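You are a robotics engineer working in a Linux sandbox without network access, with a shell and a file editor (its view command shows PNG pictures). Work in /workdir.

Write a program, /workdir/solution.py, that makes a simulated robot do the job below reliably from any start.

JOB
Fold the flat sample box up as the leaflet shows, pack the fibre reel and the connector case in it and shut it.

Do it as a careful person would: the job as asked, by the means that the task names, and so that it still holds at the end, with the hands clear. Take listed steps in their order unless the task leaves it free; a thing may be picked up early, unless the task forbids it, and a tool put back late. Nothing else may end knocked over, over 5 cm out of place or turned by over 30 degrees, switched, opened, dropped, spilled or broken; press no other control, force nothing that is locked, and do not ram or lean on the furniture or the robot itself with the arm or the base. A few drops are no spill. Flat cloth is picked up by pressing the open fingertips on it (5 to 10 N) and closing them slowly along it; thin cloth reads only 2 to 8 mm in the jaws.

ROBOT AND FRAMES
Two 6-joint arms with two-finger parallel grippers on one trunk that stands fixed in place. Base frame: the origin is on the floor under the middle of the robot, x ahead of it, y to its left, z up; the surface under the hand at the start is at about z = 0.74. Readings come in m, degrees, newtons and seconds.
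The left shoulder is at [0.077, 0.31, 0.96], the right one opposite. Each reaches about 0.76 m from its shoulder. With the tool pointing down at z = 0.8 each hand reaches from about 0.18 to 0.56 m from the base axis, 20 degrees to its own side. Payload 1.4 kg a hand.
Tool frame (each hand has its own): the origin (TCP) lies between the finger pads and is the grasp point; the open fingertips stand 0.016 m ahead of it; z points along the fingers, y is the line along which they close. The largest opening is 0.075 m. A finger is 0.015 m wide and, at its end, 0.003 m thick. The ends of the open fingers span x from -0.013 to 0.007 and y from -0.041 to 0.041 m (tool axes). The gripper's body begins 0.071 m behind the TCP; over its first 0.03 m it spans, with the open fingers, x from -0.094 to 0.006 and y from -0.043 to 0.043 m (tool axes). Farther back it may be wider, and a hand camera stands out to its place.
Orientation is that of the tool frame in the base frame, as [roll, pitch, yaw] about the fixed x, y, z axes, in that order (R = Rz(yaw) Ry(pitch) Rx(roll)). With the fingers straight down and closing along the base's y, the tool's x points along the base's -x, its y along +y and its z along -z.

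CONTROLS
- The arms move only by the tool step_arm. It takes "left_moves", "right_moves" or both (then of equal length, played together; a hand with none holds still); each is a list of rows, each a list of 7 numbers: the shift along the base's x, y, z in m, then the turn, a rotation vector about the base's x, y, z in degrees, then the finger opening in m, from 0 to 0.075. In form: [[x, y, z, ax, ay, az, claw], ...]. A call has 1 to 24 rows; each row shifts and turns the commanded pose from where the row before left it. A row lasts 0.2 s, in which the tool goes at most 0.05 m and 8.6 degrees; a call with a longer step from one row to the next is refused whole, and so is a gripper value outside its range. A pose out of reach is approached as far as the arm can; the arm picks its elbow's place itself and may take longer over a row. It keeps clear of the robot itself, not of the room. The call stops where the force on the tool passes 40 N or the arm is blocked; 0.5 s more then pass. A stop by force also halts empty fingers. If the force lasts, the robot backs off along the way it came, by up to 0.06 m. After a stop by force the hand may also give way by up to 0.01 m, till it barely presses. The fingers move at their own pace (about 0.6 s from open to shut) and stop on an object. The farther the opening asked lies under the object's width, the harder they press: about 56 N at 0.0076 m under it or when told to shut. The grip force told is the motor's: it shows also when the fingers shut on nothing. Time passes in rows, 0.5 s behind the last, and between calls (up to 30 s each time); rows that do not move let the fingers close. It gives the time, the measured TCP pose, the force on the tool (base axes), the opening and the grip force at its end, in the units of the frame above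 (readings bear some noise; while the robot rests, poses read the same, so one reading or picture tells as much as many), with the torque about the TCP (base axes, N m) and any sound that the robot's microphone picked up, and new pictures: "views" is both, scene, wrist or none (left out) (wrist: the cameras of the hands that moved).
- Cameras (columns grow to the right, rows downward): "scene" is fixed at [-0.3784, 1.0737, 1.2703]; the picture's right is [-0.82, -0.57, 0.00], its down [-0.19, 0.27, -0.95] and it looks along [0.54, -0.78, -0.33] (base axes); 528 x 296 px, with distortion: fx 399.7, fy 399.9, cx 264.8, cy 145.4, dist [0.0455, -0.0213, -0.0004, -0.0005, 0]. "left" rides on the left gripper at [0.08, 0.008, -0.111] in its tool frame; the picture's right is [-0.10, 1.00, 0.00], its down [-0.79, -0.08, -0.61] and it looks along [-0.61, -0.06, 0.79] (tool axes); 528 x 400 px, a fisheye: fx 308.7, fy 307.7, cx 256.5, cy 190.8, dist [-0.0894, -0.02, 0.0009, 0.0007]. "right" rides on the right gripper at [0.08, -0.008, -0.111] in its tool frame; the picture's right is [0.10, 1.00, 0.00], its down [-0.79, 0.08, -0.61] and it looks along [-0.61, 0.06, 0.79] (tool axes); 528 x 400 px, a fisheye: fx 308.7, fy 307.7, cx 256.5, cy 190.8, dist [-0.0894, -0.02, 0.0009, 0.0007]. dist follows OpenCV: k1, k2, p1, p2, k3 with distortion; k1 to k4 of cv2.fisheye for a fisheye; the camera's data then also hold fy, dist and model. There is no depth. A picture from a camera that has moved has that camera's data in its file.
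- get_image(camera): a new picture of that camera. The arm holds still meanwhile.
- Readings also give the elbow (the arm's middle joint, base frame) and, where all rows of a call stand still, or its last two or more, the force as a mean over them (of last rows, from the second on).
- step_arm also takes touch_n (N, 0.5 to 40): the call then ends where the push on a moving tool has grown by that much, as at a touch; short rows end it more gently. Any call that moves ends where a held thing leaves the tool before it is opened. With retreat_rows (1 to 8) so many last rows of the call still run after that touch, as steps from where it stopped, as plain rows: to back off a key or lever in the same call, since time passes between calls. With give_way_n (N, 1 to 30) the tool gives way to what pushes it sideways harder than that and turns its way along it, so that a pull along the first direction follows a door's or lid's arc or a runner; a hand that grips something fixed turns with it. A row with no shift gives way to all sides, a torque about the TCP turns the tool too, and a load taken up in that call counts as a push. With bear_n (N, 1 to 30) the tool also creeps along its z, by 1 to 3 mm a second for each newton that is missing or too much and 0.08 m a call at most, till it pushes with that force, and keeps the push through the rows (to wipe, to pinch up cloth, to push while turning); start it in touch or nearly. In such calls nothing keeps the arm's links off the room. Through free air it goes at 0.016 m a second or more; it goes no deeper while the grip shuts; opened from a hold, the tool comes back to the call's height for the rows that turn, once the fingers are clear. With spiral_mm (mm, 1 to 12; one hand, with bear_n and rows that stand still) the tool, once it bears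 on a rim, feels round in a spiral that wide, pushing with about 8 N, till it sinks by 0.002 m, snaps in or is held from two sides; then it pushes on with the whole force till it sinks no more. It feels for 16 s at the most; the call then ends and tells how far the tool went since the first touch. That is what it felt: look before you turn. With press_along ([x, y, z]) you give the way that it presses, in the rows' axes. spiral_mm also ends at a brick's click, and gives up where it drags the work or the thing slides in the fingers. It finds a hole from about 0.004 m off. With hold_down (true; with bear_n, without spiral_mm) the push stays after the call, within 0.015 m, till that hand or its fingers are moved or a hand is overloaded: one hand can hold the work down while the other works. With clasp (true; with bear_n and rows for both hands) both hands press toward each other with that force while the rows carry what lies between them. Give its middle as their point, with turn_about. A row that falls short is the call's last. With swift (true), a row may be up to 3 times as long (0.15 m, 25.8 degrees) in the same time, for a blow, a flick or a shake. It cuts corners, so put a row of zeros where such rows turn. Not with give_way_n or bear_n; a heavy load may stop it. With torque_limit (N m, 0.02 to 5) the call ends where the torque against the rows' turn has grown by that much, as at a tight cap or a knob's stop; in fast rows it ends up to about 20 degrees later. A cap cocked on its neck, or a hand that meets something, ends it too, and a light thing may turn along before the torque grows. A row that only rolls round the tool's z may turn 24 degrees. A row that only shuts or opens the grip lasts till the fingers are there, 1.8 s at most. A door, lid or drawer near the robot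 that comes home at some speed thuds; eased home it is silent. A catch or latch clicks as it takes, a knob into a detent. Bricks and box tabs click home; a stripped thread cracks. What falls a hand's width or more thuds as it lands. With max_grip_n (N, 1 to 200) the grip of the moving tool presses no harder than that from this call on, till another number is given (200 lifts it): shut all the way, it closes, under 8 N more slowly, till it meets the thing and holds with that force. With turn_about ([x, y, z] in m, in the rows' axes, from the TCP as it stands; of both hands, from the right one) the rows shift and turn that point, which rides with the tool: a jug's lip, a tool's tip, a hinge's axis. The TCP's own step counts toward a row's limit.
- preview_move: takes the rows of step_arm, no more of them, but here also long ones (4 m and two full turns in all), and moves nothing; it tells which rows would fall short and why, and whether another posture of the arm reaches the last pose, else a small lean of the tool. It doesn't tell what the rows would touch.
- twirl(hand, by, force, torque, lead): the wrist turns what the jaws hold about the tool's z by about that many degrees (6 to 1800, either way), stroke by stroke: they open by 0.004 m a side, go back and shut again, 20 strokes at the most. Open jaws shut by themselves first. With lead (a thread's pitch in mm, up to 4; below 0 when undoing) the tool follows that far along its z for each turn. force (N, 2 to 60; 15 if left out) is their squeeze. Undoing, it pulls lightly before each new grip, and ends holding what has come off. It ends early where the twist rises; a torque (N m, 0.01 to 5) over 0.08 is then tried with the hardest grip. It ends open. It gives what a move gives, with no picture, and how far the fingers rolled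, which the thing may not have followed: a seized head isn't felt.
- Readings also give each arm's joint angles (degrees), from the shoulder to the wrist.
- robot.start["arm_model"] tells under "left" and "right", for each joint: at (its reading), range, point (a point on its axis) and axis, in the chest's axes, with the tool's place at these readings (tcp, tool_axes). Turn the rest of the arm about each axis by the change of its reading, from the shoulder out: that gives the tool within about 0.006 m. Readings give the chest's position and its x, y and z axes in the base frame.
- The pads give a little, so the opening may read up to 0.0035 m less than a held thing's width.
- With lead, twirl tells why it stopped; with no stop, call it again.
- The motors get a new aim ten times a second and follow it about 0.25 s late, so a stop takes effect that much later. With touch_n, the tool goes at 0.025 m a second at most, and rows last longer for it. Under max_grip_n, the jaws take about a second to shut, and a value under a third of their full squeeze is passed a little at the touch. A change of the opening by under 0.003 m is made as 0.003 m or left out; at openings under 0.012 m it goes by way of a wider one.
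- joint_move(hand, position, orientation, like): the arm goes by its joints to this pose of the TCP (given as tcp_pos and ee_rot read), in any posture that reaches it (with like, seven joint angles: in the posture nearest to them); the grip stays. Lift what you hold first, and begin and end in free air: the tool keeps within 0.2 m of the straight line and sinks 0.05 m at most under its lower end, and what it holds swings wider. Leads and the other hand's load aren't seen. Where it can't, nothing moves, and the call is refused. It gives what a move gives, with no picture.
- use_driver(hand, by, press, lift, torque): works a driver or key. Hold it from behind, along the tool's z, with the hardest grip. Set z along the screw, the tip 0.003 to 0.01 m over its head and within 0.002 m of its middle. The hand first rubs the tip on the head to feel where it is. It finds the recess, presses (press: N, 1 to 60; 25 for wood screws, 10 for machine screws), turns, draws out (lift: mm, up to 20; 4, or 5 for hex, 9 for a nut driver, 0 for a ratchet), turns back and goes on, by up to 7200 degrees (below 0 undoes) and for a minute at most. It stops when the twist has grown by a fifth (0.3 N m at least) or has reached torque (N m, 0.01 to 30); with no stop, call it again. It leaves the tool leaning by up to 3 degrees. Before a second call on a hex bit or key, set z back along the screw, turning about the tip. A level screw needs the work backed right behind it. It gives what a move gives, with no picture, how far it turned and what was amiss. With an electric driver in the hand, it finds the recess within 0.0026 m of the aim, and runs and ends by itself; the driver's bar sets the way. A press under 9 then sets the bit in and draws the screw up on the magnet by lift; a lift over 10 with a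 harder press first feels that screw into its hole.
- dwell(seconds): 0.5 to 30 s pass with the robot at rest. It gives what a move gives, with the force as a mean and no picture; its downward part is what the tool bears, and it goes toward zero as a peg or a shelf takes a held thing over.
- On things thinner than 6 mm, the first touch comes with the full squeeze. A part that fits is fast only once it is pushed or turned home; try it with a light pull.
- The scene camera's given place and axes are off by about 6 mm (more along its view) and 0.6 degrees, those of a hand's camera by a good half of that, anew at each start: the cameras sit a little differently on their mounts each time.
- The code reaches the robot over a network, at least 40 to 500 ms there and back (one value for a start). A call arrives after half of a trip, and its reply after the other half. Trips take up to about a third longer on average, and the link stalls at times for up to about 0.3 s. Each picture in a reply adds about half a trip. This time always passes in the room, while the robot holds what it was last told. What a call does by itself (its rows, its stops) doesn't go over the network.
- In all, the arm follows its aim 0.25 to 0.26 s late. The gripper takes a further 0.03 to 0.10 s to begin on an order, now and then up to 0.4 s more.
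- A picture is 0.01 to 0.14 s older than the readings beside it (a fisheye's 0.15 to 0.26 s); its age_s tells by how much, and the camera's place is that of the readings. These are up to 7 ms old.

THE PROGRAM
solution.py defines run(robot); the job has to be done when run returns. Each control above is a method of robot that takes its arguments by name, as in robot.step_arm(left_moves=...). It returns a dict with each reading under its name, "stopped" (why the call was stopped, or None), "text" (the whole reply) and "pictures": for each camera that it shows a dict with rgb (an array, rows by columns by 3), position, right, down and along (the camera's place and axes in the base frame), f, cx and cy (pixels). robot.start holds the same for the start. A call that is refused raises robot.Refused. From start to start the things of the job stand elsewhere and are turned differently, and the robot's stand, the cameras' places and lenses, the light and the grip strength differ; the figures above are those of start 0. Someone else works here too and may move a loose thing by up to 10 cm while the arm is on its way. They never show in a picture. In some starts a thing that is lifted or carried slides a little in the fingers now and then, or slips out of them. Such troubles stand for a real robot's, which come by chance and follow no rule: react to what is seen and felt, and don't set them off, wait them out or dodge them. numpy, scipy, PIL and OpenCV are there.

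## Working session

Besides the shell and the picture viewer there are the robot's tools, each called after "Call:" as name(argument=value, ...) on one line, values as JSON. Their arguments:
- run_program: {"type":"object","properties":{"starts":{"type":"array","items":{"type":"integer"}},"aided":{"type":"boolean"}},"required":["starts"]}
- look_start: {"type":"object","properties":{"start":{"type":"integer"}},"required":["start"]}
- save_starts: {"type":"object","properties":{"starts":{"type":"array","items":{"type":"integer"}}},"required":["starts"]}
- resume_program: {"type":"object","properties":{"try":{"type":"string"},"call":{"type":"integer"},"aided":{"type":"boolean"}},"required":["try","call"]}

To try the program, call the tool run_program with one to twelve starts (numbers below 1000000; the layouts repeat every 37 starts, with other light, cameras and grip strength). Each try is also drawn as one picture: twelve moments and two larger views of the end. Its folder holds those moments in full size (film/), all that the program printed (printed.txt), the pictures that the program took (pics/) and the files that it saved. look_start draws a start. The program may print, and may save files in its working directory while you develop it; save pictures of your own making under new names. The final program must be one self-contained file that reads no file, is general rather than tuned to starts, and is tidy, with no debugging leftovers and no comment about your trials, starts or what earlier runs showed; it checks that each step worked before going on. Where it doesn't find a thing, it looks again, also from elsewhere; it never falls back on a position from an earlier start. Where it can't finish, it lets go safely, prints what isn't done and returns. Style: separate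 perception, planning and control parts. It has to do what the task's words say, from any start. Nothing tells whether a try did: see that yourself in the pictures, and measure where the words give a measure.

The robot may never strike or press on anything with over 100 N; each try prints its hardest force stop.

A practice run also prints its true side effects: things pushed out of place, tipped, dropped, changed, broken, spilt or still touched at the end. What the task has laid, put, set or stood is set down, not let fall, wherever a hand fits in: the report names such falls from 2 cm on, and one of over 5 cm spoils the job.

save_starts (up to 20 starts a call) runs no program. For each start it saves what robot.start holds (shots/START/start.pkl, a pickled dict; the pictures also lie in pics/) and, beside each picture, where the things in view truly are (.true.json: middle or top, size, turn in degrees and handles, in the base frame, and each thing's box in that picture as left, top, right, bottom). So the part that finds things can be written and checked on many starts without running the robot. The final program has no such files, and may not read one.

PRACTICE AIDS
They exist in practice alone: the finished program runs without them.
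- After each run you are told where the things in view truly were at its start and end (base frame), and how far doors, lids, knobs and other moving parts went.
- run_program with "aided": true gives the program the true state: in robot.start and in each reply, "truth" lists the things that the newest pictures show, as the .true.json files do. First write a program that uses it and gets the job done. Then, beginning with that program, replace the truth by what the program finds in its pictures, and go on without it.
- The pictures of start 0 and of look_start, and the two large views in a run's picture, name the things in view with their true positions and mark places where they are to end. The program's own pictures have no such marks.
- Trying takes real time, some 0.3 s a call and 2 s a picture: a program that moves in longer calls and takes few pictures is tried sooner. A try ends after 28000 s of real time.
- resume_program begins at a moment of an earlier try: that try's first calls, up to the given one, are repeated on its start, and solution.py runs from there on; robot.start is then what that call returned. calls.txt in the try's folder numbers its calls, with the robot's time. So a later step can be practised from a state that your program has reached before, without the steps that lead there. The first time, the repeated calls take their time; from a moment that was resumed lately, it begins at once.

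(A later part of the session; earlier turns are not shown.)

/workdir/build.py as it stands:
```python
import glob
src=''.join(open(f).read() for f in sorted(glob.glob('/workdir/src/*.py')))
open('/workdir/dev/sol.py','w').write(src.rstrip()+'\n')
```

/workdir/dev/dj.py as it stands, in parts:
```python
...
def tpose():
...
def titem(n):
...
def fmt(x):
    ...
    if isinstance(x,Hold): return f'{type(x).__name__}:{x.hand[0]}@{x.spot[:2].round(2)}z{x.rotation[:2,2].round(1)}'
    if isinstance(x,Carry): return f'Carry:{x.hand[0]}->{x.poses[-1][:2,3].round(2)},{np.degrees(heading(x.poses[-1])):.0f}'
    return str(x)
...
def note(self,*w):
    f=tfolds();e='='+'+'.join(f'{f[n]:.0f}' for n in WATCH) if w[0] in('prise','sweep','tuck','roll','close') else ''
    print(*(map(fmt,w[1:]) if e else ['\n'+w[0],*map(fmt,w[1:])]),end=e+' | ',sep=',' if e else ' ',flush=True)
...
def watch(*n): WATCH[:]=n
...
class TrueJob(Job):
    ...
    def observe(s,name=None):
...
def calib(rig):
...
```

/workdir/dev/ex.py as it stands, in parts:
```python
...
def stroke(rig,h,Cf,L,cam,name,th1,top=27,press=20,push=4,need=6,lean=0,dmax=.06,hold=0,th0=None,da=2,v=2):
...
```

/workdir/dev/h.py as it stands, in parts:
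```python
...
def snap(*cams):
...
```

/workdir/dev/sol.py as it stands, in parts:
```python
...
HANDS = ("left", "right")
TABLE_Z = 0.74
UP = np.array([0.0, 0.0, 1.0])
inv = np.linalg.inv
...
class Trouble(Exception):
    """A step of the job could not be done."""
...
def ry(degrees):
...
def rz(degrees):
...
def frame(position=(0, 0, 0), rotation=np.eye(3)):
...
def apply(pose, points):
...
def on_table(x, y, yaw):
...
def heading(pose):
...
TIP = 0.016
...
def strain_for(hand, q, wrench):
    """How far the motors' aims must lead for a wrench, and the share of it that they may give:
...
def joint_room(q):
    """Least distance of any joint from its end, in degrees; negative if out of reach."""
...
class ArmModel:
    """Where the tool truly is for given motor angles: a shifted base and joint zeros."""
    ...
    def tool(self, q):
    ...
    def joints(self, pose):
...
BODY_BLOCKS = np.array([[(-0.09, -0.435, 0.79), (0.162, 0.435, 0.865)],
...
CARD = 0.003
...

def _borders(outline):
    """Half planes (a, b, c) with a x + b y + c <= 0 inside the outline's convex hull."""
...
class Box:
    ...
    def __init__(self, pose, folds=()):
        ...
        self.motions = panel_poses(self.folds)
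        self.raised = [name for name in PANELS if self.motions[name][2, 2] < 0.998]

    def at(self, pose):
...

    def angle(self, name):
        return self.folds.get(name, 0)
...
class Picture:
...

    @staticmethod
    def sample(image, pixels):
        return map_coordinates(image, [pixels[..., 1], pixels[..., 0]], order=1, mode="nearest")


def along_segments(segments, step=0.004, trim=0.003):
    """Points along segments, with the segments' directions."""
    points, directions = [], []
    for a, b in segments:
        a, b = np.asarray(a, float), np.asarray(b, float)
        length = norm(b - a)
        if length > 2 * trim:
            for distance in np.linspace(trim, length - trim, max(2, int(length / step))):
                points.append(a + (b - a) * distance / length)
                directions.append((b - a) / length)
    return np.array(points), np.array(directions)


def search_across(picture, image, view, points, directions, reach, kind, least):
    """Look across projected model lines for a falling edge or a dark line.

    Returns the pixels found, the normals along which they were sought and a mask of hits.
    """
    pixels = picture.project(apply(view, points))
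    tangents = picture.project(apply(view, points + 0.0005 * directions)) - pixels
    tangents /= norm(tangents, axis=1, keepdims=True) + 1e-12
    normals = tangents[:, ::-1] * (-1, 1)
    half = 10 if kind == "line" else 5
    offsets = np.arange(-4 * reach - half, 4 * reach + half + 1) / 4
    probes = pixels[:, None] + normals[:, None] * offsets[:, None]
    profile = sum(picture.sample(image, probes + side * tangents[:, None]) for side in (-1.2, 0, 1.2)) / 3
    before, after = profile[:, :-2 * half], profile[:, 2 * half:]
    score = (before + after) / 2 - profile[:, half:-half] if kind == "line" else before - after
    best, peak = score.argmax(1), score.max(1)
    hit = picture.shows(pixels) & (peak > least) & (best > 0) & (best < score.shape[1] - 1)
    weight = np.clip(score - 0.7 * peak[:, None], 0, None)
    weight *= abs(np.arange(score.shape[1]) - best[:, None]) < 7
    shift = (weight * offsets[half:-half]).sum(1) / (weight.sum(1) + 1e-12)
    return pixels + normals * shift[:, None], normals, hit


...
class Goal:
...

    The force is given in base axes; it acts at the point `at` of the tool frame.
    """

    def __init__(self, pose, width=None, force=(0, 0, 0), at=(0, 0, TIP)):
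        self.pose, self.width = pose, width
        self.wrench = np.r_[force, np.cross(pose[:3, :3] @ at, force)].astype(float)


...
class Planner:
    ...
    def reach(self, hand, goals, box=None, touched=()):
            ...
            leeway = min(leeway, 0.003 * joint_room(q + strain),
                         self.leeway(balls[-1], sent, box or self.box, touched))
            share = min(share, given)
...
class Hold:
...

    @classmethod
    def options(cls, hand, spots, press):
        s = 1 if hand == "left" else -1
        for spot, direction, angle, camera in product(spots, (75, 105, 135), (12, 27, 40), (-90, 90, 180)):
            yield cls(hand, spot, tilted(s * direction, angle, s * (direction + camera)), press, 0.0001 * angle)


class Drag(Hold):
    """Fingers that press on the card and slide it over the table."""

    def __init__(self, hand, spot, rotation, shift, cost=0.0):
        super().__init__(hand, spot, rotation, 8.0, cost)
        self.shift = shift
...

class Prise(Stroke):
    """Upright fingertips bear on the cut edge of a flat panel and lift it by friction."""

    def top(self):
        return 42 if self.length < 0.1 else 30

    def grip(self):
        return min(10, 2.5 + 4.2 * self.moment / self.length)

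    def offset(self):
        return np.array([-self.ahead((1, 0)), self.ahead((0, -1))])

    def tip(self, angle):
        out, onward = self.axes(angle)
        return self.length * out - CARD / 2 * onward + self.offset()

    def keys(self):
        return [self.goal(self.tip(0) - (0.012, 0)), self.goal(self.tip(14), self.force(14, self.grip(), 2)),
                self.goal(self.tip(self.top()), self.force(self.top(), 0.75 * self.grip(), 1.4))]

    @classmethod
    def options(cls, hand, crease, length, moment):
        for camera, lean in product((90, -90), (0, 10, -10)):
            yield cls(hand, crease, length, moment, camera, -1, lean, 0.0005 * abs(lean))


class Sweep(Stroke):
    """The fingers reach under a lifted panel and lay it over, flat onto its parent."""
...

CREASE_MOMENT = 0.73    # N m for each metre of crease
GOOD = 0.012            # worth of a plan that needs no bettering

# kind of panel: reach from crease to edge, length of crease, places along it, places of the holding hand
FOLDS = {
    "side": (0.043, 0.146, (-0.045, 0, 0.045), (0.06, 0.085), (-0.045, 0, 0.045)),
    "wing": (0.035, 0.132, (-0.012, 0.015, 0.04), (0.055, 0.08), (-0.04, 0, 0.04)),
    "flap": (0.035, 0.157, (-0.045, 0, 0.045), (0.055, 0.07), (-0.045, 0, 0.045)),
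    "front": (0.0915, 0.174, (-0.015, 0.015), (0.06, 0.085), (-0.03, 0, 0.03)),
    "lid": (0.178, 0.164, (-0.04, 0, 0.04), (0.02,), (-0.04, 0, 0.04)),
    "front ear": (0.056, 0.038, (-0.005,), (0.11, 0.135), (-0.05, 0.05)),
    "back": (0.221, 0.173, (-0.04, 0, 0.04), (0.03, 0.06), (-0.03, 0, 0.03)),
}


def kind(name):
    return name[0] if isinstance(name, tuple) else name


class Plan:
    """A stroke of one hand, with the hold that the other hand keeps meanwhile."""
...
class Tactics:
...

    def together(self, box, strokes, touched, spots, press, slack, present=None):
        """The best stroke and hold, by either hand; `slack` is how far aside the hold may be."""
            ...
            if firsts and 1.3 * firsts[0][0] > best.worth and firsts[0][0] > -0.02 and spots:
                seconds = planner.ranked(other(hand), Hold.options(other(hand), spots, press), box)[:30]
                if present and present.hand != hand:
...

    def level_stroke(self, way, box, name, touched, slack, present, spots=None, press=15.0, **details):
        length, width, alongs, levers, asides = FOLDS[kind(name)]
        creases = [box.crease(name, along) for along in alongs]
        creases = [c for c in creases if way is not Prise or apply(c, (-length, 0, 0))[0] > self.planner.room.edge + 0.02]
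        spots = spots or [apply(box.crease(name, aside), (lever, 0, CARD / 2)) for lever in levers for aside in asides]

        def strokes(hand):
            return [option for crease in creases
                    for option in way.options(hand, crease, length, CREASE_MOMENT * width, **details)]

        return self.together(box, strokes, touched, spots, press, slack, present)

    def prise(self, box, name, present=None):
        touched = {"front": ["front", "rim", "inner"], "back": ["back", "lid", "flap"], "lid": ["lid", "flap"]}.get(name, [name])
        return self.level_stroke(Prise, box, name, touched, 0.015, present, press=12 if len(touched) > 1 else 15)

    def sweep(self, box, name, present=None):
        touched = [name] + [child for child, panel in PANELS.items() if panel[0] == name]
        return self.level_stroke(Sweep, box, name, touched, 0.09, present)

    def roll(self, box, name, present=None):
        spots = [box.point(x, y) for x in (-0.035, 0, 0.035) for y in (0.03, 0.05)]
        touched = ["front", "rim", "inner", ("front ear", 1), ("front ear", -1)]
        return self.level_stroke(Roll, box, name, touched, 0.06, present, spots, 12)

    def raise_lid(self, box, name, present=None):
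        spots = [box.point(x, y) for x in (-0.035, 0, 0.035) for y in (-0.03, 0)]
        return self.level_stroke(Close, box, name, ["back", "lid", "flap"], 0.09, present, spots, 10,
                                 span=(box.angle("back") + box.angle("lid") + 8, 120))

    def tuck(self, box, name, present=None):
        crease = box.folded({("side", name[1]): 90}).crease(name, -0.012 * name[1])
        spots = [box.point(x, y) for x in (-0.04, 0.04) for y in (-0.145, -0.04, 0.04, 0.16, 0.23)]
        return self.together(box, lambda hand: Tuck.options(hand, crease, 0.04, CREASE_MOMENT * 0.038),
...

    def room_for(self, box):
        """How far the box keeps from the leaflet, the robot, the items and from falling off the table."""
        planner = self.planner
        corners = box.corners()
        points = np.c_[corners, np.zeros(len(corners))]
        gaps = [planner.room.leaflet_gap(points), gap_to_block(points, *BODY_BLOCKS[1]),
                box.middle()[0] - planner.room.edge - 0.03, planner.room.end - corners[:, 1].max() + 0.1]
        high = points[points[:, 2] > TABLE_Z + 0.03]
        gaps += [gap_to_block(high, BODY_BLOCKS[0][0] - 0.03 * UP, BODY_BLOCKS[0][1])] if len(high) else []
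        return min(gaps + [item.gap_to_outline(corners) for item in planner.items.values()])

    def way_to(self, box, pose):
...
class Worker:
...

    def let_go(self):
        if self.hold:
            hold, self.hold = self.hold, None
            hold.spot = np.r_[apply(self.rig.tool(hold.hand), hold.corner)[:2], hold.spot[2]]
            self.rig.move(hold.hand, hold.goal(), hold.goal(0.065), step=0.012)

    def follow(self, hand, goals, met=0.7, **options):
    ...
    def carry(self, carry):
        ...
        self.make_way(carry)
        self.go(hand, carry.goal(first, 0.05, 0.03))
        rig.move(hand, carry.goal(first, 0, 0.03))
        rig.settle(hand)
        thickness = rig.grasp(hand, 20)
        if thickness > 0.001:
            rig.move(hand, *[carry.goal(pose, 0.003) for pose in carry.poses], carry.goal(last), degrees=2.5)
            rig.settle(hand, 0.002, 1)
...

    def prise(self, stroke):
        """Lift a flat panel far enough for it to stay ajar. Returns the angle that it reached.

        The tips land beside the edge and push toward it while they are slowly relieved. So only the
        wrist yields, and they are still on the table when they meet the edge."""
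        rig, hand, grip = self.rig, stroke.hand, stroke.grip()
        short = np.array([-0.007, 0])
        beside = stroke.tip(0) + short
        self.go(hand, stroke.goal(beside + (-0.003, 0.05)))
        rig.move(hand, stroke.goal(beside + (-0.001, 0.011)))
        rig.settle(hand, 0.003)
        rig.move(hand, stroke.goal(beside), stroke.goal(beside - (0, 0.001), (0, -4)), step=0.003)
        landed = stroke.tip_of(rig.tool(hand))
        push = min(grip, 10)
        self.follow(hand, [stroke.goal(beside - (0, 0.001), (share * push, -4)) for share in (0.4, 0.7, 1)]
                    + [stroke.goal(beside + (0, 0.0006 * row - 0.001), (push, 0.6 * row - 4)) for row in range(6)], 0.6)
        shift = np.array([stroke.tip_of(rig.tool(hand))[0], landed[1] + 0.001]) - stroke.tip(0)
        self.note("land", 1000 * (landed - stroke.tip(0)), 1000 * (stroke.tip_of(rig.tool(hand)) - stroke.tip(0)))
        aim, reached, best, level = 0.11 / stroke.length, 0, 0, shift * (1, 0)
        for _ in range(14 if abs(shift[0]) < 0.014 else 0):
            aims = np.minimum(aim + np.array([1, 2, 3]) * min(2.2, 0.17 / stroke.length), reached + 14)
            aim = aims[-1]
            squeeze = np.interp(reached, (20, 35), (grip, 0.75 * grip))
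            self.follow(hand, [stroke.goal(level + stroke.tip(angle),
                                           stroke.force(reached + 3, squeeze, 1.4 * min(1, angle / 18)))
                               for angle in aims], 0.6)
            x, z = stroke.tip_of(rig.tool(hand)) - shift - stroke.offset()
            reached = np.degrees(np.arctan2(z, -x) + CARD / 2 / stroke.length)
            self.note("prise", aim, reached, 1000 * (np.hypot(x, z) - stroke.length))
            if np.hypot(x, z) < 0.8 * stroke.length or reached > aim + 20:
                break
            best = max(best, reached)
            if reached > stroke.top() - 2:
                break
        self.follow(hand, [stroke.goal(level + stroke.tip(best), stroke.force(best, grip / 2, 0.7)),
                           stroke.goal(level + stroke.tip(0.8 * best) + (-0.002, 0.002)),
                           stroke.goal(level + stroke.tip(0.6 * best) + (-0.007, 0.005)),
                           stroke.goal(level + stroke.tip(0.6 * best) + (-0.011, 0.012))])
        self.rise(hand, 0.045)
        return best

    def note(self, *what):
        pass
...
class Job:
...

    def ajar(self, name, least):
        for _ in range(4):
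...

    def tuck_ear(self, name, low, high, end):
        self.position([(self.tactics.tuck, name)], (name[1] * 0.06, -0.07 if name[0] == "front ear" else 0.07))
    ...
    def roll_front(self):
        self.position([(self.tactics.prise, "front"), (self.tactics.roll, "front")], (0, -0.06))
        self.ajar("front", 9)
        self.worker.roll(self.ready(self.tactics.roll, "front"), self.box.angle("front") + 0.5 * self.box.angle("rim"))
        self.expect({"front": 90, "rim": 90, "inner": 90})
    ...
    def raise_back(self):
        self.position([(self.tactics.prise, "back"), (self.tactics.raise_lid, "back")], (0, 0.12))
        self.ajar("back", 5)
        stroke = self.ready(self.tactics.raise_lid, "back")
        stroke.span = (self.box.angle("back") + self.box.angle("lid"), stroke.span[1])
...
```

```bash
cd /workdir
python3 - <<'E'
import re
def sub(f,a,b,n=1):
    s=open(f).read();assert a in s,(f,a);open(f,'w').write(s.replace(a,b,n))
sub('src/20_box.py','''        self.raised = [name for name in PANELS if self.motions[name][2, 2] < 0.998]
''','''        self.raised = [name for name, panel in PANELS.items()
                       if np.ptp(panel[3] @ (pose @ self.motions[name])[2, :2]) > 0.003
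                       or apply(pose @ self.motions[name], panel[1])[2] > pose[2, 3] + 0.008]
''')
sub('src/20_box.py','''    def angle(self, name):''','''    def tipped(self, name, angle):
        """The box lifted about a panel's crease while that panel lies flat on the table."""
        bent = self.folded({name: angle})
        return bent.at(self.pose @ inv(bent.motions[name]))

    def angle(self, name):''')
sub('src/50_ctl.py','''    The force is given in base axes; it acts at the point `at` of the tool frame.
    """

    def __init__(self, pose, width=None, force=(0, 0, 0), at=(0, 0, TIP)):
        self.pose, self.width = pose, width
''','''    The force is given in base axes; it acts at the point `at` of the tool frame.
    `box` is how the box will be by then, where the move itself shifts it.
    """

    def __init__(self, pose, width=None, force=(0, 0, 0), at=(0, 0, TIP), box=None):
        self.pose, self.width, self.box = pose, width, box
''')
sub('src/60_plan.py','self.leeway(balls[-1], sent, box or self.box, touched))','self.leeway(balls[-1], sent, goal.box or box or self.box, touched))')
sub('src/62_ways.py','''    @classmethod
    def options(cls, hand, box, wall, poses):
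        level = box.at(np.eye(4))
        for along, camera, lean in product((0, -0.045, 0.045), (90, -90), (0, -18, 18)):
            middle = apply(ry_frame(box.angle(wall) - 90), (0.003 * (wall == "front"), 0, 0.024))
            grasp = level.crease(wall, along) @ placed(middle, stance(camera, lean))
            yield cls(hand, grasp, poses, 0.0002 * abs(lean) + 0.02 * abs(along))


def ry_frame(degrees):
    return frame(rotation=ry(degrees))
''','''    @staticmethod
    def grasp_on(box, wall, along, camera, lean):
        """Tool pose in the box frame."""
        middle = ry(box.angle(wall) - 90) @ (0.003 * (wall == "front"), 0, 0.02)
        return inv(box.pose) @ box.crease(wall, along) @ placed(middle, stance(camera, lean))

    @classmethod
    def options(cls, hand, box, wall, poses):
        for along, camera, lean in product((0, -0.045, 0.045), (90, -90), (0, -18, 18)):
            yield cls(hand, cls.grasp_on(box, wall, along, camera, lean), poses,
                      0.0002 * abs(lean) + 0.02 * abs(along))


class Lever:
    """Fingers that take a standing side and tip the box about the crease of a panel that is held flat."""

    FINE = 0.0002
    TOP = 42

    def __init__(self, hand, box, name, grasp, cost=0.0):
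        self.hand, self.box, self.name, self.grasp, self.cost = hand, box, name, grasp, cost
        self.crease = box.crease(name)

    def goal(self, angle, width=0.0, share=0.0):
        box = self.box.tipped(self.name, angle)
        pose = box.pose @ self.grasp
        arm = (inv(self.crease) @ pose)[:3, 3] * (1, 0, 1)
        moment = CREASE_MOMENT * FOLDS[kind(self.name)][1] + 0.05
        force = self.crease[:3, :3] @ np.cross(arm, (0, 1, 0)) * moment / (arm @ arm)
        return Goal(pose, width, share * force, box=box)

    def angle_of(self, tool):
        """The crease's angle when the tool has come to a pose."""
        first, now = ((inv(self.crease) @ pose)[:3, 3] for pose in (self.goal(0).pose, tool))
        return np.degrees(np.arctan2(now[2], now[0]) - np.arctan2(first[2], first[0]))

    def keys(self):
        return [self.goal(0, 0.03), self.goal(self.TOP / 2, 0, 1), self.goal(self.TOP, 0, 1)]

    @classmethod
    def options(cls, hand, box, wall, name):
        toward = -1 if name == "front" else 1
        for along, camera, lean in product((0.04, 0, -0.04), (90, -90), (0, -20, 20)):
            lever = abs(apply(inv(box.crease(name)), box.crease(wall, along)[:3, 3])[0])
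            if lever > 0.07:
                aside = abs(along - 0.04 * toward) if kind(name) in ("wing", "flap") else 0
                yield cls(hand, box, name, Carry.grasp_on(box, wall, along, camera, lean),
                          0.0001 * abs(lean) + 0.0003 / lever + 0.03 * aside)
''')
s=open('src/62_ways.py').read()
a=s.index('class Prise(Stroke)');b=s.index('class Sweep(Stroke)')
s=s[:a]+'''class Prise(Stroke):
    """Upright fingertips bear on the far cut edge of the flat blank and lift it by friction,
    while the side at the crease is held flat."""

    TOP, GRIP = 42, 6.5

    def offset(self):
        return np.array([-self.ahead((1, 0)), self.ahead((0, -1))])

    def tip(self, angle):
        out, onward = self.axes(angle)
        return self.length * out - CARD / 2 * onward + self.offset()

    def keys(self):
        return [self.goal(self.tip(0) - (0.012, 0)), self.goal(self.tip(14), self.force(14, self.GRIP, 2)),
                self.goal(self.tip(self.TOP), self.force(self.TOP, self.GRIP, 1.4))]

    @classmethod
    def options(cls, hand, crease, length, moment):
        for camera, lean in product((90, -90), (0, 10, -10)):
            yield cls(hand, crease, length, moment, camera, -1, lean, 0.0005 * abs(lean))


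'''+s[b:]
open('src/62_ways.py','w').write(s)
# constants move ahead of the ways
s=open('src/64_steps.py').read()
a=s.index('class Plan:')
head='''CREASE_MOMENT = 0.73    # N m for each metre of crease

# kind of panel: reach from crease to edge, length of crease, places along it, places of the holding hand
FOLDS = {
    "side": (0.043, 0.146, (-0.045, 0, 0.045), (0.06, 0.085), (-0.045, 0, 0.045)),
    "wing": (0.035, 0.132, (-0.012, 0.015, 0.04), (0.055, 0.08), (-0.025, 0.005, 0.04)),
    "flap": (0.035, 0.157, (-0.045, 0, 0.045), (0.055, 0.07), (-0.045, 0, 0.045)),
    "front": (0.0915, 0.174, (-0.015, 0.015), (0.06, 0.085), (-0.045, 0, 0.045)),
    "back": (0.221, 0.173, (-0.04, 0, 0.04), (0.03, 0.06), (-0.045, 0, 0.045)),
}


def kind(name):
    return name[0] if isinstance(name, tuple) else name


'''
open('src/64_steps.py','w').write('GOOD = 0.012            # worth of a plan that needs no bettering\n\n\n'+s[a:])
w=open('src/62_ways.py').read();open('src/62_ways.py','w').write(head+w)
sub('src/64_steps.py','''    def together(self, box, strokes, touched, spots, press, slack, present=None):''','''    def together(self, box, strokes, touched, spots, press, slack, present=None, beside=()):''')
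sub('src/64_steps.py','''Hold.options(other(hand), spots, press), box)[:30]''','''Hold.options(other(hand), spots, press), box, beside)[:30]''')
s=open('src/64_steps.py').read()
a=s.index('    def level_stroke(');b=s.index('    def sweep(')
s=s[:a]+'''    def level_stroke(self, way, box, name, touched, slack, present, spots=None, press=15.0, **details):
        length, width, alongs, levers, asides = FOLDS[kind(name)]
        spots = spots or [apply(box.crease(name, aside), (lever, 0, CARD / 2)) for lever in levers for aside in asides]

        def strokes(hand):
            return [option for along in alongs
                    for option in way.options(hand, box.crease(name, along), length, CREASE_MOMENT * width, **details)]

        return self.together(box, strokes, touched, spots, press, slack, present)

    def tipping(self, box, name, strokes, touched, slack):
        """A stroke that tips the box up while the other hand holds a panel flat, close to its crease."""
        lifted = box.tipped(name, Lever.TOP)
        spots = [apply(box.crease(name, aside), (-0.014, 0, CARD / 2)) for aside in FOLDS[kind(name)][4]]
        plan = self.together(lifted, strokes, touched, spots, 18, slack, None, [PANELS[name][0]])
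        plan.worth += min(0, self.clearance(lifted) - 0.01)
        return plan

    def prise(self, box, name, present=None):
        length, width, alongs = FOLDS["side"][:3]
        creases = [box.crease(name, along) @ frame(rotation=rz(180)) for along in alongs]
        length += 2 * HALF_X
        creases = [crease for crease in creases if apply(crease, (-length, 0, 0))[0] > self.planner.room.edge + 0.02]
        return self.tipping(box, name, lambda hand: [option for crease in creases for option in Prise.options(
            hand, crease, length, CREASE_MOMENT * width + 0.05)], list(PANELS), 0.015)

    def lever(self, box, name, present=None):
        walls = [("side", s) for s in (1, -1)
                 if 65 < box.angle(("side", s)) < 110 and name not in (("side", s), ("wing", s))]
        return self.tipping(box, name, lambda hand: [option for wall in walls for option in Lever.options(
            hand, box, wall, name)], walls + ["floor"], 0.2)

'''+s[b:]
s=s.replace('''    def room_for(self, box):
        """How far the box keeps from the leaflet, the robot, the items and from falling off the table."""
        planner = self.planner
        corners = box.corners()
        points = np.c_[corners, np.zeros(len(corners))]
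        gaps = [planner.room.leaflet_gap(points), gap_to_block(points, *BODY_BLOCKS[1]),
                box.middle()[0] - planner.room.edge - 0.03, planner.room.end - corners[:, 1].max() + 0.1]
        high = points[points[:, 2] > TABLE_Z + 0.03]
        gaps += [gap_to_block(high, BODY_BLOCKS[0][0] - 0.03 * UP, BODY_BLOCKS[0][1])] if len(high) else []
        return min(gaps + [item.gap_to_outline(corners) for item in planner.items.values()])
''','''    def clearance(self, box):
        """How far the box keeps from the leaflet and the robot."""
        points = np.pad(box.corners(), ((0, 0), (0, 1)))
        gaps = [self.planner.room.leaflet_gap(points), gap_to_block(points, *BODY_BLOCKS[1])]
        high = points[points[:, 2] > TABLE_Z + 0.03]
        gaps += [gap_to_block(high, BODY_BLOCKS[0][0] - 0.03 * UP, BODY_BLOCKS[0][1])] if len(high) else []
        return min(gaps)

    def room_for(self, box):
        """How far the box keeps from all things around and from falling off the table."""
        room, corners = self.planner.room, box.corners()
        gaps = [self.clearance(box), box.middle()[0] - room.edge - 0.03, room.end - corners[:, 1].max() + 0.1]
        return min(gaps + [item.gap_to_outline(corners) for item in self.planner.items.values()])
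''')
open('src/64_steps.py','w').write(s)
s=open('src/70_act.py').read()
a=s.index('    def prise(self');b=s.index('    def note(')
s=s[:a]+'''    def prise(self, stroke):
        """Tip the flat blank up by its far edge. Returns the angle that it reached.

        The tips land beside the edge and push toward it while they are slowly relieved. So only the
        wrist yields, and they are still on the table when they meet the edge."""
        rig, hand, grip = self.rig, stroke.hand, stroke.GRIP
        beside = stroke.tip(0) - (0.007, 0)
        self.go(hand, stroke.goal(beside + (-0.003, 0.05)))
        rig.move(hand, stroke.goal(beside + (-0.001, 0.011)))
        rig.settle(hand, 0.003)
        rig.move(hand, stroke.goal(beside), stroke.goal(beside - (0, 0.001), (0, -4)), step=0.003)
        landed = stroke.tip_of(rig.tool(hand))
        self.follow(hand, [stroke.goal(beside - (0, 0.001), (share * grip, -4)) for share in (0.4, 0.7, 1)]
                    + [stroke.goal(beside + (0, 0.0006 * row - 0.001), (grip, 0.6 * row - 4)) for row in range(6)], 0.4)
        shift = np.array([stroke.tip_of(rig.tool(hand))[0], landed[1] + 0.001]) - stroke.tip(0)
        self.note("land", 1000 * (landed - stroke.tip(0)), 1000 * (stroke.tip_of(rig.tool(hand)) - stroke.tip(0)))
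        best, level = 0, shift * (1, 0)
        for angles in np.array_split(np.r_[0.3, 0.8, 1.5, np.linspace(2.4, stroke.TOP, 27)], 5):
            self.follow(hand, [stroke.goal(level + stroke.tip(angle), stroke.force(angle, grip, 1.4 * min(1, angle / 13)))
                               for angle in angles], 0.4)
            x, z = stroke.tip_of(rig.tool(hand)) - shift - stroke.offset()
            self.note("prise", angles[-1], np.degrees(np.arctan2(z, -x)), 1000 * (np.hypot(x, z) - stroke.length))
            if abs(np.hypot(x, z) - stroke.length) > 0.015:
                break
            best = np.degrees(np.arctan2(z, -x))
        rest = springs_back(best)
        self.follow(hand, [stroke.goal(level + stroke.tip(angle), stroke.force(angle, grip * share, share))
                           for angle, share in zip(np.linspace(angles[-1], rest, 11)[1:], np.linspace(0.9, 0.3, 10))], 0.4)
        rig.move(hand, stroke.goal(level + stroke.tip(rest) + (-0.006, 0.003)),
                 stroke.goal(level + stroke.tip(rest) + (-0.025, 0.03)))
        self.let_go(gently=True)
        return best

    def take_wall(self, hand, goal):
        """Grip a standing wall; tells whether there is one between the fingers."""
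        self.go(hand, self.above(goal, 0.05))
        self.rig.move(hand, goal)
        self.rig.settle(hand)
        return self.rig.grasp(hand, 20) > 0.001

    def lever(self, lever):
        """Tip the box up by a side and set it down again. Returns the angle that it reached."""
        rig, hand, reached = self.rig, lever.hand, 0
        if self.take_wall(hand, lever.goal(0, 0.03)):
            rig.move(hand, *[lever.goal(angle, 0, min(1, angle / 13)) for angle in np.linspace(3, lever.TOP, 8)],
                     degrees=2.5)
            reached = lever.angle_of(rig.tool(hand))
            self.note("lever", lever.TOP, reached, 1000 * rig.width(hand))
            rest = springs_back(reached)
            rig.move(hand, *[lever.goal(angle) for angle in np.linspace(lever.TOP, rest, 4)], degrees=3)
            self.let_go()
            rig.move(hand, *[lever.goal(angle) for angle in np.linspace(rest, 0, 4)], degrees=3)
        rig.grip(hand, 0.03)
        self.rise(hand, 0.055)
        return reached

'''+s[b:]
s=s.replace('''    def let_go(self):
        if self.hold:
            hold, self.hold = self.hold, None
            hold.spot = np.r_[apply(self.rig.tool(hold.hand), hold.corner)[:2], hold.spot[2]]
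            self.rig.move(hold.hand, hold.goal(), hold.goal(0.065), step=0.012)
''','''    def let_go(self, gently=False):
        if self.hold:
            hold, self.hold = self.hold, None
            hold.spot = np.r_[apply(self.rig.tool(hold.hand), hold.corner)[:2], hold.spot[2]]
            if gently:
                self.rig.move(hold.hand, hold.goal(0, -4 * UP), hold.goal(0.003, -2 * UP), hold.goal(0.009), step=0.001)
            self.rig.move(hold.hand, *[hold.goal()] * (not gently), hold.goal(0.065), step=0.012)
''')
s=s.replace('''        self.go(hand, carry.goal(first, 0.05, 0.03))
        rig.move(hand, carry.goal(first, 0, 0.03))
        rig.settle(hand)
        thickness = rig.grasp(hand, 20)
        if thickness > 0.001:
''','''        if self.take_wall(hand, carry.goal(first, 0, 0.03)):
''')
open('src/70_act.py','w').write(s)
sub('src/20_box.py','''def _borders(outline):''','''def springs_back(angle):
    """The angle at which a crease comes to rest after it has been bent to an angle."""
    return np.interp(angle, (13, 21, 44, 79, 128, 168, 172), (0, 7, 20, 39, 66, 92, 100))


def _borders(outline):''')
s=open('src/80_job.py').read()
a=s.index('    def ajar(');b=s.index('    def tuck_ear(')
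s=s[:a]+'''    def ajar(self, name, least, focus):
        """Bend a flat panel so far that it stays off the table."""
        by_wall = any(self.box.angle(("side", s)) > 65 for s in (1, -1))
        method, act = (self.tactics.lever, self.worker.lever) if by_wall else (self.tactics.prise, self.worker.prise)
        for _ in range(4):
            if self.box.angle(name) >= least:
                return
            self.position([(method, name)], focus)
            self.expect({name: springs_back(act(self.ready(method, name)))})
            self.observe(name)
        if self.box.angle(name) < least:
            raise Trouble(f"the {kind(name)} cannot be lifted")

    def fold_over(self, name, focus, low, high, end):
        """Crease a panel until it comes to rest between two angles."""
        self.position([(self.tactics.sweep, name)], focus)
        for _ in range(3):
            self.worker.sweep(self.ready(self.tactics.sweep, name), self.box.angle(name), end)
            self.expect({name: (low + high) / 2})
            self.observe(name)
            if self.box.angle(name) >= low:
                break
            end = min(174, end + ((low + high) / 2 - self.box.angle(name)) / 0.85)

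'''+s[b:]
s=s.replace('''        self.position([(self.tactics.prise, "front"), (self.tactics.roll, "front")], (0, -0.06))
        self.ajar("front", 9)
''','''        self.position([(self.tactics.roll, "front")], (0, -0.06))
''').replace('''        self.position([(self.tactics.prise, "back"), (self.tactics.raise_lid, "back")], (0, 0.12))
        self.ajar("back", 5)
''','''        self.position([(self.tactics.raise_lid, "back")], (0, 0.12))
''')
open('src/80_job.py','w').write(s)
E
cat > dev/study2.py <<'E'
from sol import *
import time,sys
np.set_printoptions(suppress=True,linewidth=200,precision=3)
class FakeRig:
    m={h:ArmModel(h) for h in HANDS}
    def model(s,h): return s.m[h]
def desc(p): return '-' if p.stroke is None else f"{p.worth*1000:.0f}:{p.stroke.hand[0]}"+(f"({p.stroke.camera},{p.stroke.tilt},{p.stroke.lean})" if isinstance(p.stroke,Stroke) else '')
def dry(box,room):
    P=Planner(FakeRig(),room,box);T=Tactics(P);seq=[]
    n=-1 if box.pose[0,0]>0 else 1
    for s,m in((n,T.prise),(-n,T.lever)): seq+=[([(m,('side',s))],(0,0),{('side',s):20}),([(T.sweep,('side',s))],(s*.06,0),{('side',s):88})]
    for e,y in(('front ear',-.07),('back ear',.07)): seq+=[([(T.tuck,(e,s))],(s*.06,y),{(e,s):88}) for s in(1,-1)]
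    seq+=[([(T.lever,'front')],(0,-.03),{'front':20}),([(T.roll,'front')],(0,-.06),{'front':90,'rim':90,'inner':90})]
    for s in(1,-1): seq+=[([(T.lever,('wing',s))],(0,.12),{('wing',s):20}),([(T.sweep,('wing',s))],(s*.06,.2),{('wing',s):100})]
    seq+=[([(T.lever,'flap')],(0,.15),{'flap':20}),([(T.sweep,'flap')],(0,.24),{'flap':100}),([(T.lever,'back')],(0,.04),{'back':20}),([(T.raise_lid,'back')],(0,.12),{'back':45,'lid':8})]
    for steps,focus,f in seq:
        t=time.time();w,m=T.place_for(P.box,steps,focus)
        if m is not None: P.box=P.box.at(m.poses[-1] if isinstance(m,Carry) else frame(m.shift)@P.box.pose)
        print(steps[0][0].__name__,steps[0][1],f'{w*1000:.0f}',(type(m).__name__,m.hand[0]) if m else 'stay',P.box.pose[:2,3],round(np.degrees(heading(P.box.pose))),*[desc(a(P.box,n)) for a,n in steps],f'{time.time()-t:.1f}s',flush=True)
        P.box=P.box.folded(f)
if __name__=='__main__':
    dry(Box(on_table(.43,.07,-.05)),Room(.19,.5,on_table(.619,.13,np.radians(-8))))
E
python3 build.py; cd dev; time python3 study2.py
```

```text
prise ('side', -1) -8 ('Drag', 'l') [0.41 0.16] -3 -5:l(90,-1,0) 5.4s
sweep ('side', -1) 18 stay [0.41 0.16] -3 16:r(-90,22,20) 0.9s
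lever ('side', 1) -8 ('Carry', 'l') [0.38 0.09] -25 -4:r 7.4s
sweep ('side', 1) 14 ('Carry', 'l') [0.35 0.09] 0 15:l(90,12,0) 1.2s
tuck ('front ear', 1) 16 stay [0.35 0.09] 0 14:r(-25,0,-12) 0.6s
tuck ('front ear', -1) 15 ('Carry', 'l') [0.44 0.09] 0 15:r(25,0,-12) 1.5s
tuck ('back ear', 1) 15 ('Carry', 'l') [ 0.32 -0.05] 0 17:l(-25,0,0) 0.7s
tuck ('back ear', -1) 14 ('Carry', 'r') [ 0.44 -0.05] 0 18:r(0,0,0) 1.2s
lever front -0 ('Carry', 'l') [0.35 0.26] 0 5:l 25.3s
roll front 16 ('Carry', 'l') [0.38 0.08] 0 18:r(90,14,0) 0.7s
lever ('wing', 1) 5 ('Carry', 'l') [0.359 0.051] -25 9:r 10.0s
sweep ('wing', 1) 13 ('Carry', 'r') [ 0.32 -0.11] 0 16:l(90,22,-20) 1.4s
lever ('wing', -1) 13 ('Carry', 'r') [ 0.38 -0.1 ] 0 14:r 1.2s
sweep ('wing', -1) 15 stay [ 0.38 -0.1 ] 0 13:l(90,12,20) 1.3s
lever flap 9 ('Carry', 'r') [ 0.443 -0.186] 25 13:r 14.5s
sweep flap 18 stay [ 0.443 -0.186] 25 16:l(-90,35,20) 0.9s
lever back -2 stay [ 0.443 -0.186] 25 -4:r 26.4s
raise_lid back 12 ('Carry', 'r') [ 0.38 -0.1 ] 0 13:l(-90,25,18) 1.1s
real	1m42.486s
user	1m42.173s
sys	0m0.112s
```

```bash
cd /workdir/dev; cat > why.py <<'E'
from study2 import *
def parts(P,hand,goals,box,touched=()):
    m=P.rig.model(hand);o={}
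    def put(k,v): o[k]=min(o.get(k,9),v)
    for g in goals:
        q=m.joints(g.pose);put('joint',.0015*(joint_room(q)-2))
        if joint_room(q)<2: continue
        st,gv=strain_for(hand,q,g.wrench);b=m.hull(q,g.width);sent=hull(hand,q+st,g.width);B=g.box or box
        put('sentj',.003*joint_room(q+st));put('body',min(gap_to_block(sent,*k) for k in BODY_BLOCKS)-.02);put('leaf',P.room.leaflet_gap(b)-.012)
        put('table',(b[BULK,2]-b[BULK,3]).min()-TABLE_Z-.004);put('bulk',B.gap(b[BULK]));put('fing',2*B.gap(b[FINGERS],touched));put('share',gv/1000);put('J3',np.degrees(q[2])/1000)
    return ' '.join(f'{k}={v*1000:.0f}' for k,v in o.items() if v<.015 or k=='J3' and k!='share' or k=='share' and v<.00099).replace('share=1 ','')
def why(P,plan,box,touched,beside=()):
    a,b=plan.stroke,plan.hold
    if a is None: print('none');return
    ra,rb=P.reach(a.hand,a.keys(),box,touched),P.reach(b.hand,b.keys(),box,beside)
    print(f'{plan.worth*1000:.0f}',a.hand,parts(P,a.hand,a.keys(),box,touched),f'cost {a.cost*1000:.0f} | hold',b.spot[:2],b.rotation[:2,2].round(1),parts(P,b.hand,b.keys(),box,beside),f'cost {b.cost*1000:.0f} | apart {ra.leeway_to(rb)*1000:.0f}')
if __name__=='__main__':
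    room=Room(.19,.5,on_table(.619,.13,np.radians(-8)))
    for x,y,yaw in((.41,.16,-3),(.41,.02,-3),(.35,.02,-3),(.35,.16,-3)):
      for s in (-1,1):
        box=Box(on_table(x,y,np.radians(yaw)));P=Planner(FakeRig(),room,box);T=Tactics(P);n=('side',s)
        print(x,y,s,f'clear {T.clearance(box.tipped(n,42))*1000:.0f}',end=' ');why(P,T.prise(box,n),box.tipped(n,42),list(PANELS),['floor'])
    F={('side',1):88,('side',-1):88}
    for n,f in((('side',1),{('side',-1):88}),('front',F),('back',F)):
      for x,y,yaw in((.38,.09,-25),(.38,.02,0),(.35,.2,0),(.38,-.1,0)):
        box=Box(on_table(x,y,np.radians(yaw)),f);P=Planner(FakeRig(),room,box);T=Tactics(P)
        print(n,x,y,yaw,f'clear {T.clearance(box.tipped(n,42))*1000:.0f}',end=' ');why(P,T.lever(box,n),box.tipped(n,42),list(F)+['floor'],['floor'])
E
python3 why.py; cat ../src/15_hull.py | sed -n 1,51p
```

```text
0.41 0.16 -1 clear 181 -5 left bulk=-1 J3=57 cost 0 | hold [0.312 0.21 ] [0.1 0.1] body=9 J3=51 cost 1 | apart 16
0.41 0.16 1 clear 66 -16 left joint=10 bulk=-1 J3=115 cost 0 | hold [0.51  0.155] [0.3 0.3] joint=5 bulk=3 J3=34 cost 3 | apart 23
0.41 0.02 -1 clear 165 -16 left joint=9 bulk=-0 J3=42 cost 5 | hold [0.312 0.07 ] [0.1 0.1] body=2 J3=95 cost 1 | apart 36
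0.41 0.02 1 clear 50 -7 left bulk=-1 J3=75 cost 5 | hold [ 0.508 -0.03 ] [-0.1  0.4] J3=56 cost 3 | apart 23
0.35 0.02 -1 clear 135 -32 right bulk=-1 J3=53 cost 5 | hold [0.252 0.07 ] [-0.1 -0.2] joint=6 body=8 bulk=12 J3=139 cost 1 | apart 36
0.35 0.02 1 clear 102 none
0.35 0.16 -1 clear 135 -154 left bulk=-1 J3=83 cost 0 | hold [0.25  0.165] [0.1 0.1] body=-36 J3=69 cost 1 | apart 16
0.35 0.16 1 clear 111 none
('side', 1) 0.38 0.09 -25 clear 40 -4 right J3=59 cost 4 | hold [0.49  0.088] [-0.1 -0.2] bulk=14 J3=72 cost 1 | apart 2
('side', 1) 0.38 0.02 0 clear 72 none
('side', 1) 0.35 0.2 0 clear 119 none
('side', 1) 0.38 -0.1 0 clear 76 none
front 0.38 0.09 -25 clear 93 2 left J3=110 cost 5 | hold [ 0.383 -0.011] [-0.1  0.4] fing=6 J3=103 cost 3 | apart 29
front 0.38 0.02 0 clear 94 -45 right J3=61 cost 6 | hold [ 0.335 -0.07 ] [ 0.1 -0.1] bulk=-8 fing=5 J3=91 cost 1 | apart 6
front 0.35 0.2 0 clear 79 7 left J3=77 cost 5 | hold [0.35 0.11] [0.2 0.6] J3=119 cost 4 | apart 35
front 0.38 -0.1 0 clear 107 -43 right bulk=14 J3=94 cost 6 | hold [ 0.38  -0.191] [ 0.3 -0.3] bulk=-8 J3=64 cost 3 | apart 15
back 0.38 0.09 -25 clear 42 -95 left J3=119 cost 3 | hold [0.459 0.153] [-0.2  0.6] joint=0 sentj=6 table=2 bulk=-20 fing=-20 J3=45 cost 4 | apart 25
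back 0.38 0.02 0 clear 113 -35 left joint=2 sentj=10 bulk=14 J3=87 cost 6 | hold [0.38  0.111] [0.1 0.1] J3=68 cost 1 | apart -4
back 0.35 0.2 0 clear 99 -106 left J3=98 cost 4 | hold [0.35  0.291] [0.5 0.5] joint=7 body=-2 bulk=-22 fing=4 J3=38 cost 4 | apart 16
back 0.38 -0.1 0 clear 98 4 right J3=91 cost 5 | hold [ 0.425 -0.01 ] [-0.1 -0.4] J3=87 cost 3 | apart 11
def _balls(a, b, radius, count):
    return [(*point, radius) for point in np.linspace(a, b, count)]


FINGER_BALLS = np.array(
    _balls((-0.002, 0.001, 0.012), (0.003, 0.001, 0.012), 0.004, 2)
    + _balls((-0.011, 0.002, 0.001), (0.002, 0.002, 0.001), 0.005, 2)
    + _balls((-0.022, 0.003, -0.014), (0, 0.003, -0.014), 0.007, 3)
    + _balls((-0.036, 0.008, -0.033), (-0.003, 0.008, -0.033), 0.010, 3)
    + _balls((-0.05, 0.013, -0.052), (-0.005, 0.013, -0.052), 0.012, 3))
CAMERA_BALLS = np.array([(0.093, 0, -0.126, 0.028)] + _balls((0, 0, -0.125), (0.055, 0, -0.125), 0.01, 3))
PALM_BALLS = np.array([(x, y, -0.076, 0.021) for x in (-0.078, -0.044, -0.01) for y in (-0.029, 0, 0.029)]
                      + _balls((-0.044, 0, -0.11), (-0.044, 0, -0.18), 0.034, 4))
LINK_BALLS = {
    1: np.array(_balls(JOINT_POINTS[1] + (0, 0, 0.08), JOINT_POINTS[2], 0.044, 5)),
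    2: np.array(_balls(JOINT_POINTS[2] + (-0.05, 0, 0.02), JOINT_POINTS[3], 0.038, 7)
                + _balls(JOINT_POINTS[3] - (0, 0.015, 0), JOINT_POINTS[3] + (0, 0.015, 0), 0.038, 2)),
    3: np.array(_balls(JOINT_POINTS[4] + (0.012, 0, 0), JOINT_POINTS[4] - (0.055, 0, 0), 0.036, 3)
                + [(*(JOINT_POINTS[4] - (0.025, 0, 0.035)), 0.032)]),
}
FINGERS = slice(0, 2 * len(FINGER_BALLS))
BULK = slice(FINGERS.stop, None)
GUARDED = slice(FINGERS.stop + len(CAMERA_BALLS), None)
BODY_BLOCKS = np.array([[(-0.09, -0.435, 0.79), (0.162, 0.435, 0.865)],
                        [(-0.08, -0.08, 0), (0.08, 0.08, 0.79)],
                        [(-0.09, -0.04, 0.86), (0, 0.04, 2)]])


def carried(pose, balls):
    return np.c_[apply(pose, balls[:, :3]), balls[:, 3]]


def hull(hand, q, width):
    """Balls (x, y, z, radius) that fill an arm: fingers, camera, palm, then the links."""
    motions = link_motions(q)
    finger = FINGER_BALLS + (0, width / 2, 0, 0)
    tool = np.r_[finger, finger * (1, -1, 1, 1), CAMERA_BALLS, PALM_BALLS]
    balls = np.concatenate([carried(motions[-1] @ TOOL_AT_ZERO, tool)]
                           + [carried(motions[link], own) for link, own in LINK_BALLS.items()])
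    return balls if hand == "left" else balls * (1, -1, 1, 1)


def gap_between(a, b):
    return (cdist(a[:, :3], b[:, :3]) - a[:, 3:] - b[:, 3]).min()


def gap_to_block(balls, low, high):
    beyond = np.maximum(low - balls[:, :3], balls[:, :3] - high)
    return (norm(np.maximum(beyond, 0), axis=1) + np.minimum(beyond.max(1), 0) - balls[:, 3]).min()
```

```bash
cd /workdir; python3 - <<'E'
def sub(f,a,b,n=1):
    s=open(f).read();assert a in s,(f,a);open(f,'w').write(s.replace(a,b,n))
sub('src/64_steps.py','present=None, beside=()):','present=None, lifted=None):')
sub('src/64_steps.py','''                seconds = planner.ranked(other(hand), Hold.options(other(hand), spots, press), box, beside)[:30]''','''                holds = Hold.options(other(hand), spots, press)
                seconds = planner.ranked(other(hand), holds, lifted or box, ["floor", "lid"] if lifted else ())[:30]''')
sub('src/64_steps.py','plan = self.together(lifted, strokes, touched, spots, 18, slack, None, [PANELS[name][0]])','plan = self.together(box, strokes, touched, spots, 18, slack, None, lifted)')
E
cat > dev/exp_e2e.py <<'E'
import sys; sys.path.insert(0,'/workdir/dev')
from dj import *
UPTO='sideA'
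def make(spy):
    rig=Rig(spy);spy.rig=rig;calib(rig);snap()
    job=TrueJob(rig,Room(.19,.5,on_table(.619,.13,np.radians(-8))),Box(rig.calibration.place()));job.off=rig.calibration.place()@inv(tpose())
    job.planner.items={n:Item(n,job.off@titem(n)) for n in('reel','case')};return job
def park(j):
    j.transfer('case',[(on_table(.45,-.43,a),0) for a in(0,1.57,3.14,-1.57)]);j.transfer('reel',[(on_table(.33,-.43,a),0) for a in np.arange(0,6,.5)]);j.observe()
def W(n,f): return lambda j:(watch(*n),f(j))
todo=[('park',park)]
for s,l in((-1,'A'),(1,'B')):
    todo+=[('ajar'+l,W([('side',s),('side',-s)],lambda j,s=s:j.ajar(('side',s),12,(0,0)))),('side'+l,W([('side',s)],lambda j,s=s:j.fold_over(('side',s),(s*.06,0),82,91,158)))]
for e in('front ear','back ear'):
  for s in(1,-1): todo+=[(f'{e[0]}ear{s}',W([(e,s),('side',s)],lambda j,s=s,e=e:j.tuck_ear((e,s),82,92,160)))]
def run(robot): steps(robot,make,todo,UPTO)
E
sed -i "s/('prise','sweep','tuck','roll','close')/('prise','sweep','tuck','roll','close','lever')/" dev/dj.py
python3 - <<'E'
s=open('/workdir/dev/dj.py').read()
s=s.replace("    if isinstance(x,Carry):","    if isinstance(x,Lever): return f'Lever:{x.hand[0]}@{x.goal(0).pose[:2,3].round(2)}z{x.goal(0).pose[:2,2].round(1)}'\n    if isinstance(x,Carry):")
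open('/workdir/dev/dj.py','w').write(s)
E
python3 build.py; cp dev/exp_e2e.py solution.py; ls runs/040_start1/*.pkl
```

```text
runs/040_start1/ck_park.pkl
runs/040_start1/ck_start.pkl
runs/040_start1/log.pkl
```

Call:
resume_program(try="040_start1", call=51, aided=true)

```text
start 1: the program ran to its end; ended at 141 s after 12 calls; force stops 0; side effects: sample box left side is still touched; picture: runs/049_start1/film.png
truly, at the start (base frame, m): flat sample box middle [0.434, 0.067, 0.741], turned -3.0 degrees; fibre reel middle [0.481, -0.137, 0.753], turned -35.0 degrees; flat sample box inside top [0.435, 0.068, 0.743], turned -3.0 degrees; connector case middle [0.465, -0.249, 0.752], turned 51.0 degrees; flat sample box left side middle [0.326, 0.072, 0.741], turned to 0.0 degrees (shut 90.0, open 0.0); flat sample box left back ear middle [0.332, 0.17, 0.741], turned to 0.0 degrees (shut 90.0, open 0.0); flat sample box back wall middle [0.44, 0.165, 0.741], turned to -0.0 degrees (shut 90.0, open 0.0); flat sample box left front ear middle [0.321, -0.028, 0.741], turned to -0.0 degrees (shut 90.0, open 0.0); flat sample box left lid wing middle [0.347, 0.266, 0.741], turned to 0.0 degrees (shut 90.0, open 0.0); flat sample box front wall middle [0.429, -0.032, 0.741], turned to -0.0 degrees (shut 90.0, open 0.0); flat sample box lid middle [0.445, 0.258, 0.741], turned to 0.0 degrees (shut 90.0, open 0.0); flat sample box wall top middle [0.428, -0.056, 0.741], turned to -0.0 degrees (shut 90.0, open 0.0); flat sample box inner wall middle [0.427, -0.081, 0.741], turned to 0.0 degrees (shut 90.0, open 0.0); flat sample box right side middle [0.542, 0.061, 0.741], turned to 0.0 degrees (shut 90.0, open 0.0); flat sample box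 right back ear middle [0.547, 0.158, 0.741], turned to 0.0 degrees (shut 90.0, open 0.0); flat sample box lid flap middle [0.449, 0.346, 0.741], turned to 0.0 degrees (shut 90.0, open 0.0)
truly, at the end (base frame, m): flat sample box middle [0.435, 0.067, 0.746], turned -3.0 degrees; fibre reel middle [0.34, -0.428, 0.753], turned 0.0 degrees; flat sample box inside top [0.435, 0.068, 0.747], turned -3.0 degrees; connector case middle [0.282, -0.385, 0.752], turned 0.0 degrees; flat sample box left side middle [0.327, 0.072, 0.741], turned to 2.8 degrees (shut 90.0, open 0.0); flat sample box left back ear middle [0.333, 0.17, 0.742], turned to 0.6 degrees (shut 90.0, open 0.0); flat sample box right back ear middle [0.548, 0.159, 0.751], turned to -0.1 degrees (shut 90.0, open 0.0); flat sample box right side middle [0.543, 0.061, 0.751], turned to 0.5 degrees (shut 90.0, open 0.0); flat sample box back wall middle [0.44, 0.165, 0.746], turned to 0.4 degrees (shut 90.0, open 0.0); flat sample box left front ear middle [0.322, -0.028, 0.742], turned to 0.0 degrees (shut 90.0, open 0.0); flat sample box right lid wing middle [0.543, 0.255, 0.751], turned to -0.0 degrees (shut 90.0, open 0.0); flat sample box left lid wing middle [0.347, 0.266, 0.742], turned to 1.5 degrees (shut 90.0, open 0.0); flat sample box right front ear middle [0.538, -0.039, 0.751], turned to 0.0 degrees (shut 90.0, open 0.0); flat sample box front wall middle [0.43, -0.031, 0.746], turned to 0.2 degrees (shut 90.0, open 0.0); flat sample box lid middle [0.445, 0.258, 0.747], turned to 0.1 degrees (shut 90.0, open 0.0); leaflet middle [0.741, 0.079, 0.873], turned -106.0 degrees
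truly, parts that move: flat sample box left side turns from 90 (shut) to 0 (open) degrees: 0 at the start, 0 to 31.2 on the way, 2.8 at the end; flat sample box left back ear turns from 90 (shut) to 0 (open) degrees: 0 at the start, 0 to 0.6 on the way, 0.6 at the end; flat sample box back wall turns from 90 (shut) to 0 (open) degrees: -0 at the start, -0 to 9 on the way, 0.4 at the end; flat sample box left front ear turns from 90 (shut) to 0 (open) degrees: -0 at the start, -0 to -0 on the way, 0 at the end; flat sample box left lid wing turns from 90 (shut) to 0 (open) degrees: 0 at the start, 0 to 2.9 on the way, 1.5 at the end; flat sample box front wall turns from 90 (shut) to 0 (open) degrees: -0 at the start, -0 to 0.7 on the way, 0.2 at the end; flat sample box lid turns from 90 (shut) to 0 (open) degrees: 0 at the start, 0 to 3.7 on the way, 0.1 at the end; flat sample box wall top turns from 90 (shut) to 0 (open) degrees: -0 at the start, -0 to -0 on the way, -0 at the end
resumed 040_start1/ck_park.pkl

position 0 None | 
plan ('side', -1) -2 Prise:l(90,-1,-10)@[0.34 0.12] Hold:r@[0.32 0.12]z[0.1 0.1] | 
land [-6.8  1.8] [-1.6  6.6] | 5,5,-0=5+2 | 15,13,-2=13+3 | 24,23,-2=22+4 | 33,32,-3=31+4 | 42,44,-25=2+0 | Traceback (most recent call last):
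  File "/workdir/dev/sol.py", line 818, in move
    return self.play({hand: self.line(hand, goals, step, degrees)}, **options)
                            ~~~~~~~~~^^^^^^^^^^^^^^^^^^^^^^^^^^^^
  File "/workdir/dev/sol.py", line 803, in line
    track.append((self.joints(hand, blend(poses[i], poses[i + 1], t)),
                  ~~~~~~~~~~~^^^^^^^^^^^^^^^^^^^^^^^^^^^^^^^^^^^^^^^^
  File "/workdir/dev/sol.py", line 756, in joints
    raise Trouble(f"the {hand} hand cannot reach {pose[:3, 3].round(3)}")
sol.Trouble: the left hand cannot reach [0.575 0.113 0.835]
```

```bash
cd /workdir; tail -3 runs/049_start1/calls.txt | cut -c1-200; cat > solution.py <<'E'
def run(robot):
    def st(r,l):
        T={t['name']:t for t in r['truth']};print(l,[(k[16:],t['now']) for k,t in T.items() if abs(t.get('now',0))>.5],T['flat sample box']['tilt'],r['right_force'])
        return T
    r=robot.step_arm(right_moves=[[0,0,0,0,0,0,0]],views='scene');T=st(r,'0');print(T['flat sample box'],T['flat sample box left side'])
    for i in range(4):
        r=robot.step_arm(right_moves=[[0,0,.003,0,0,0,0]]*4,views='scene');st(r,i)
E
python3 dev/v.py 049 film 4 6 8 11 n=2 2>&1 | tail -1
```

```text
61 136.3 s step_arm
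62 138.2 s step_arm
63 140.8 s step_arm
4 (330, 1056, 3)
```

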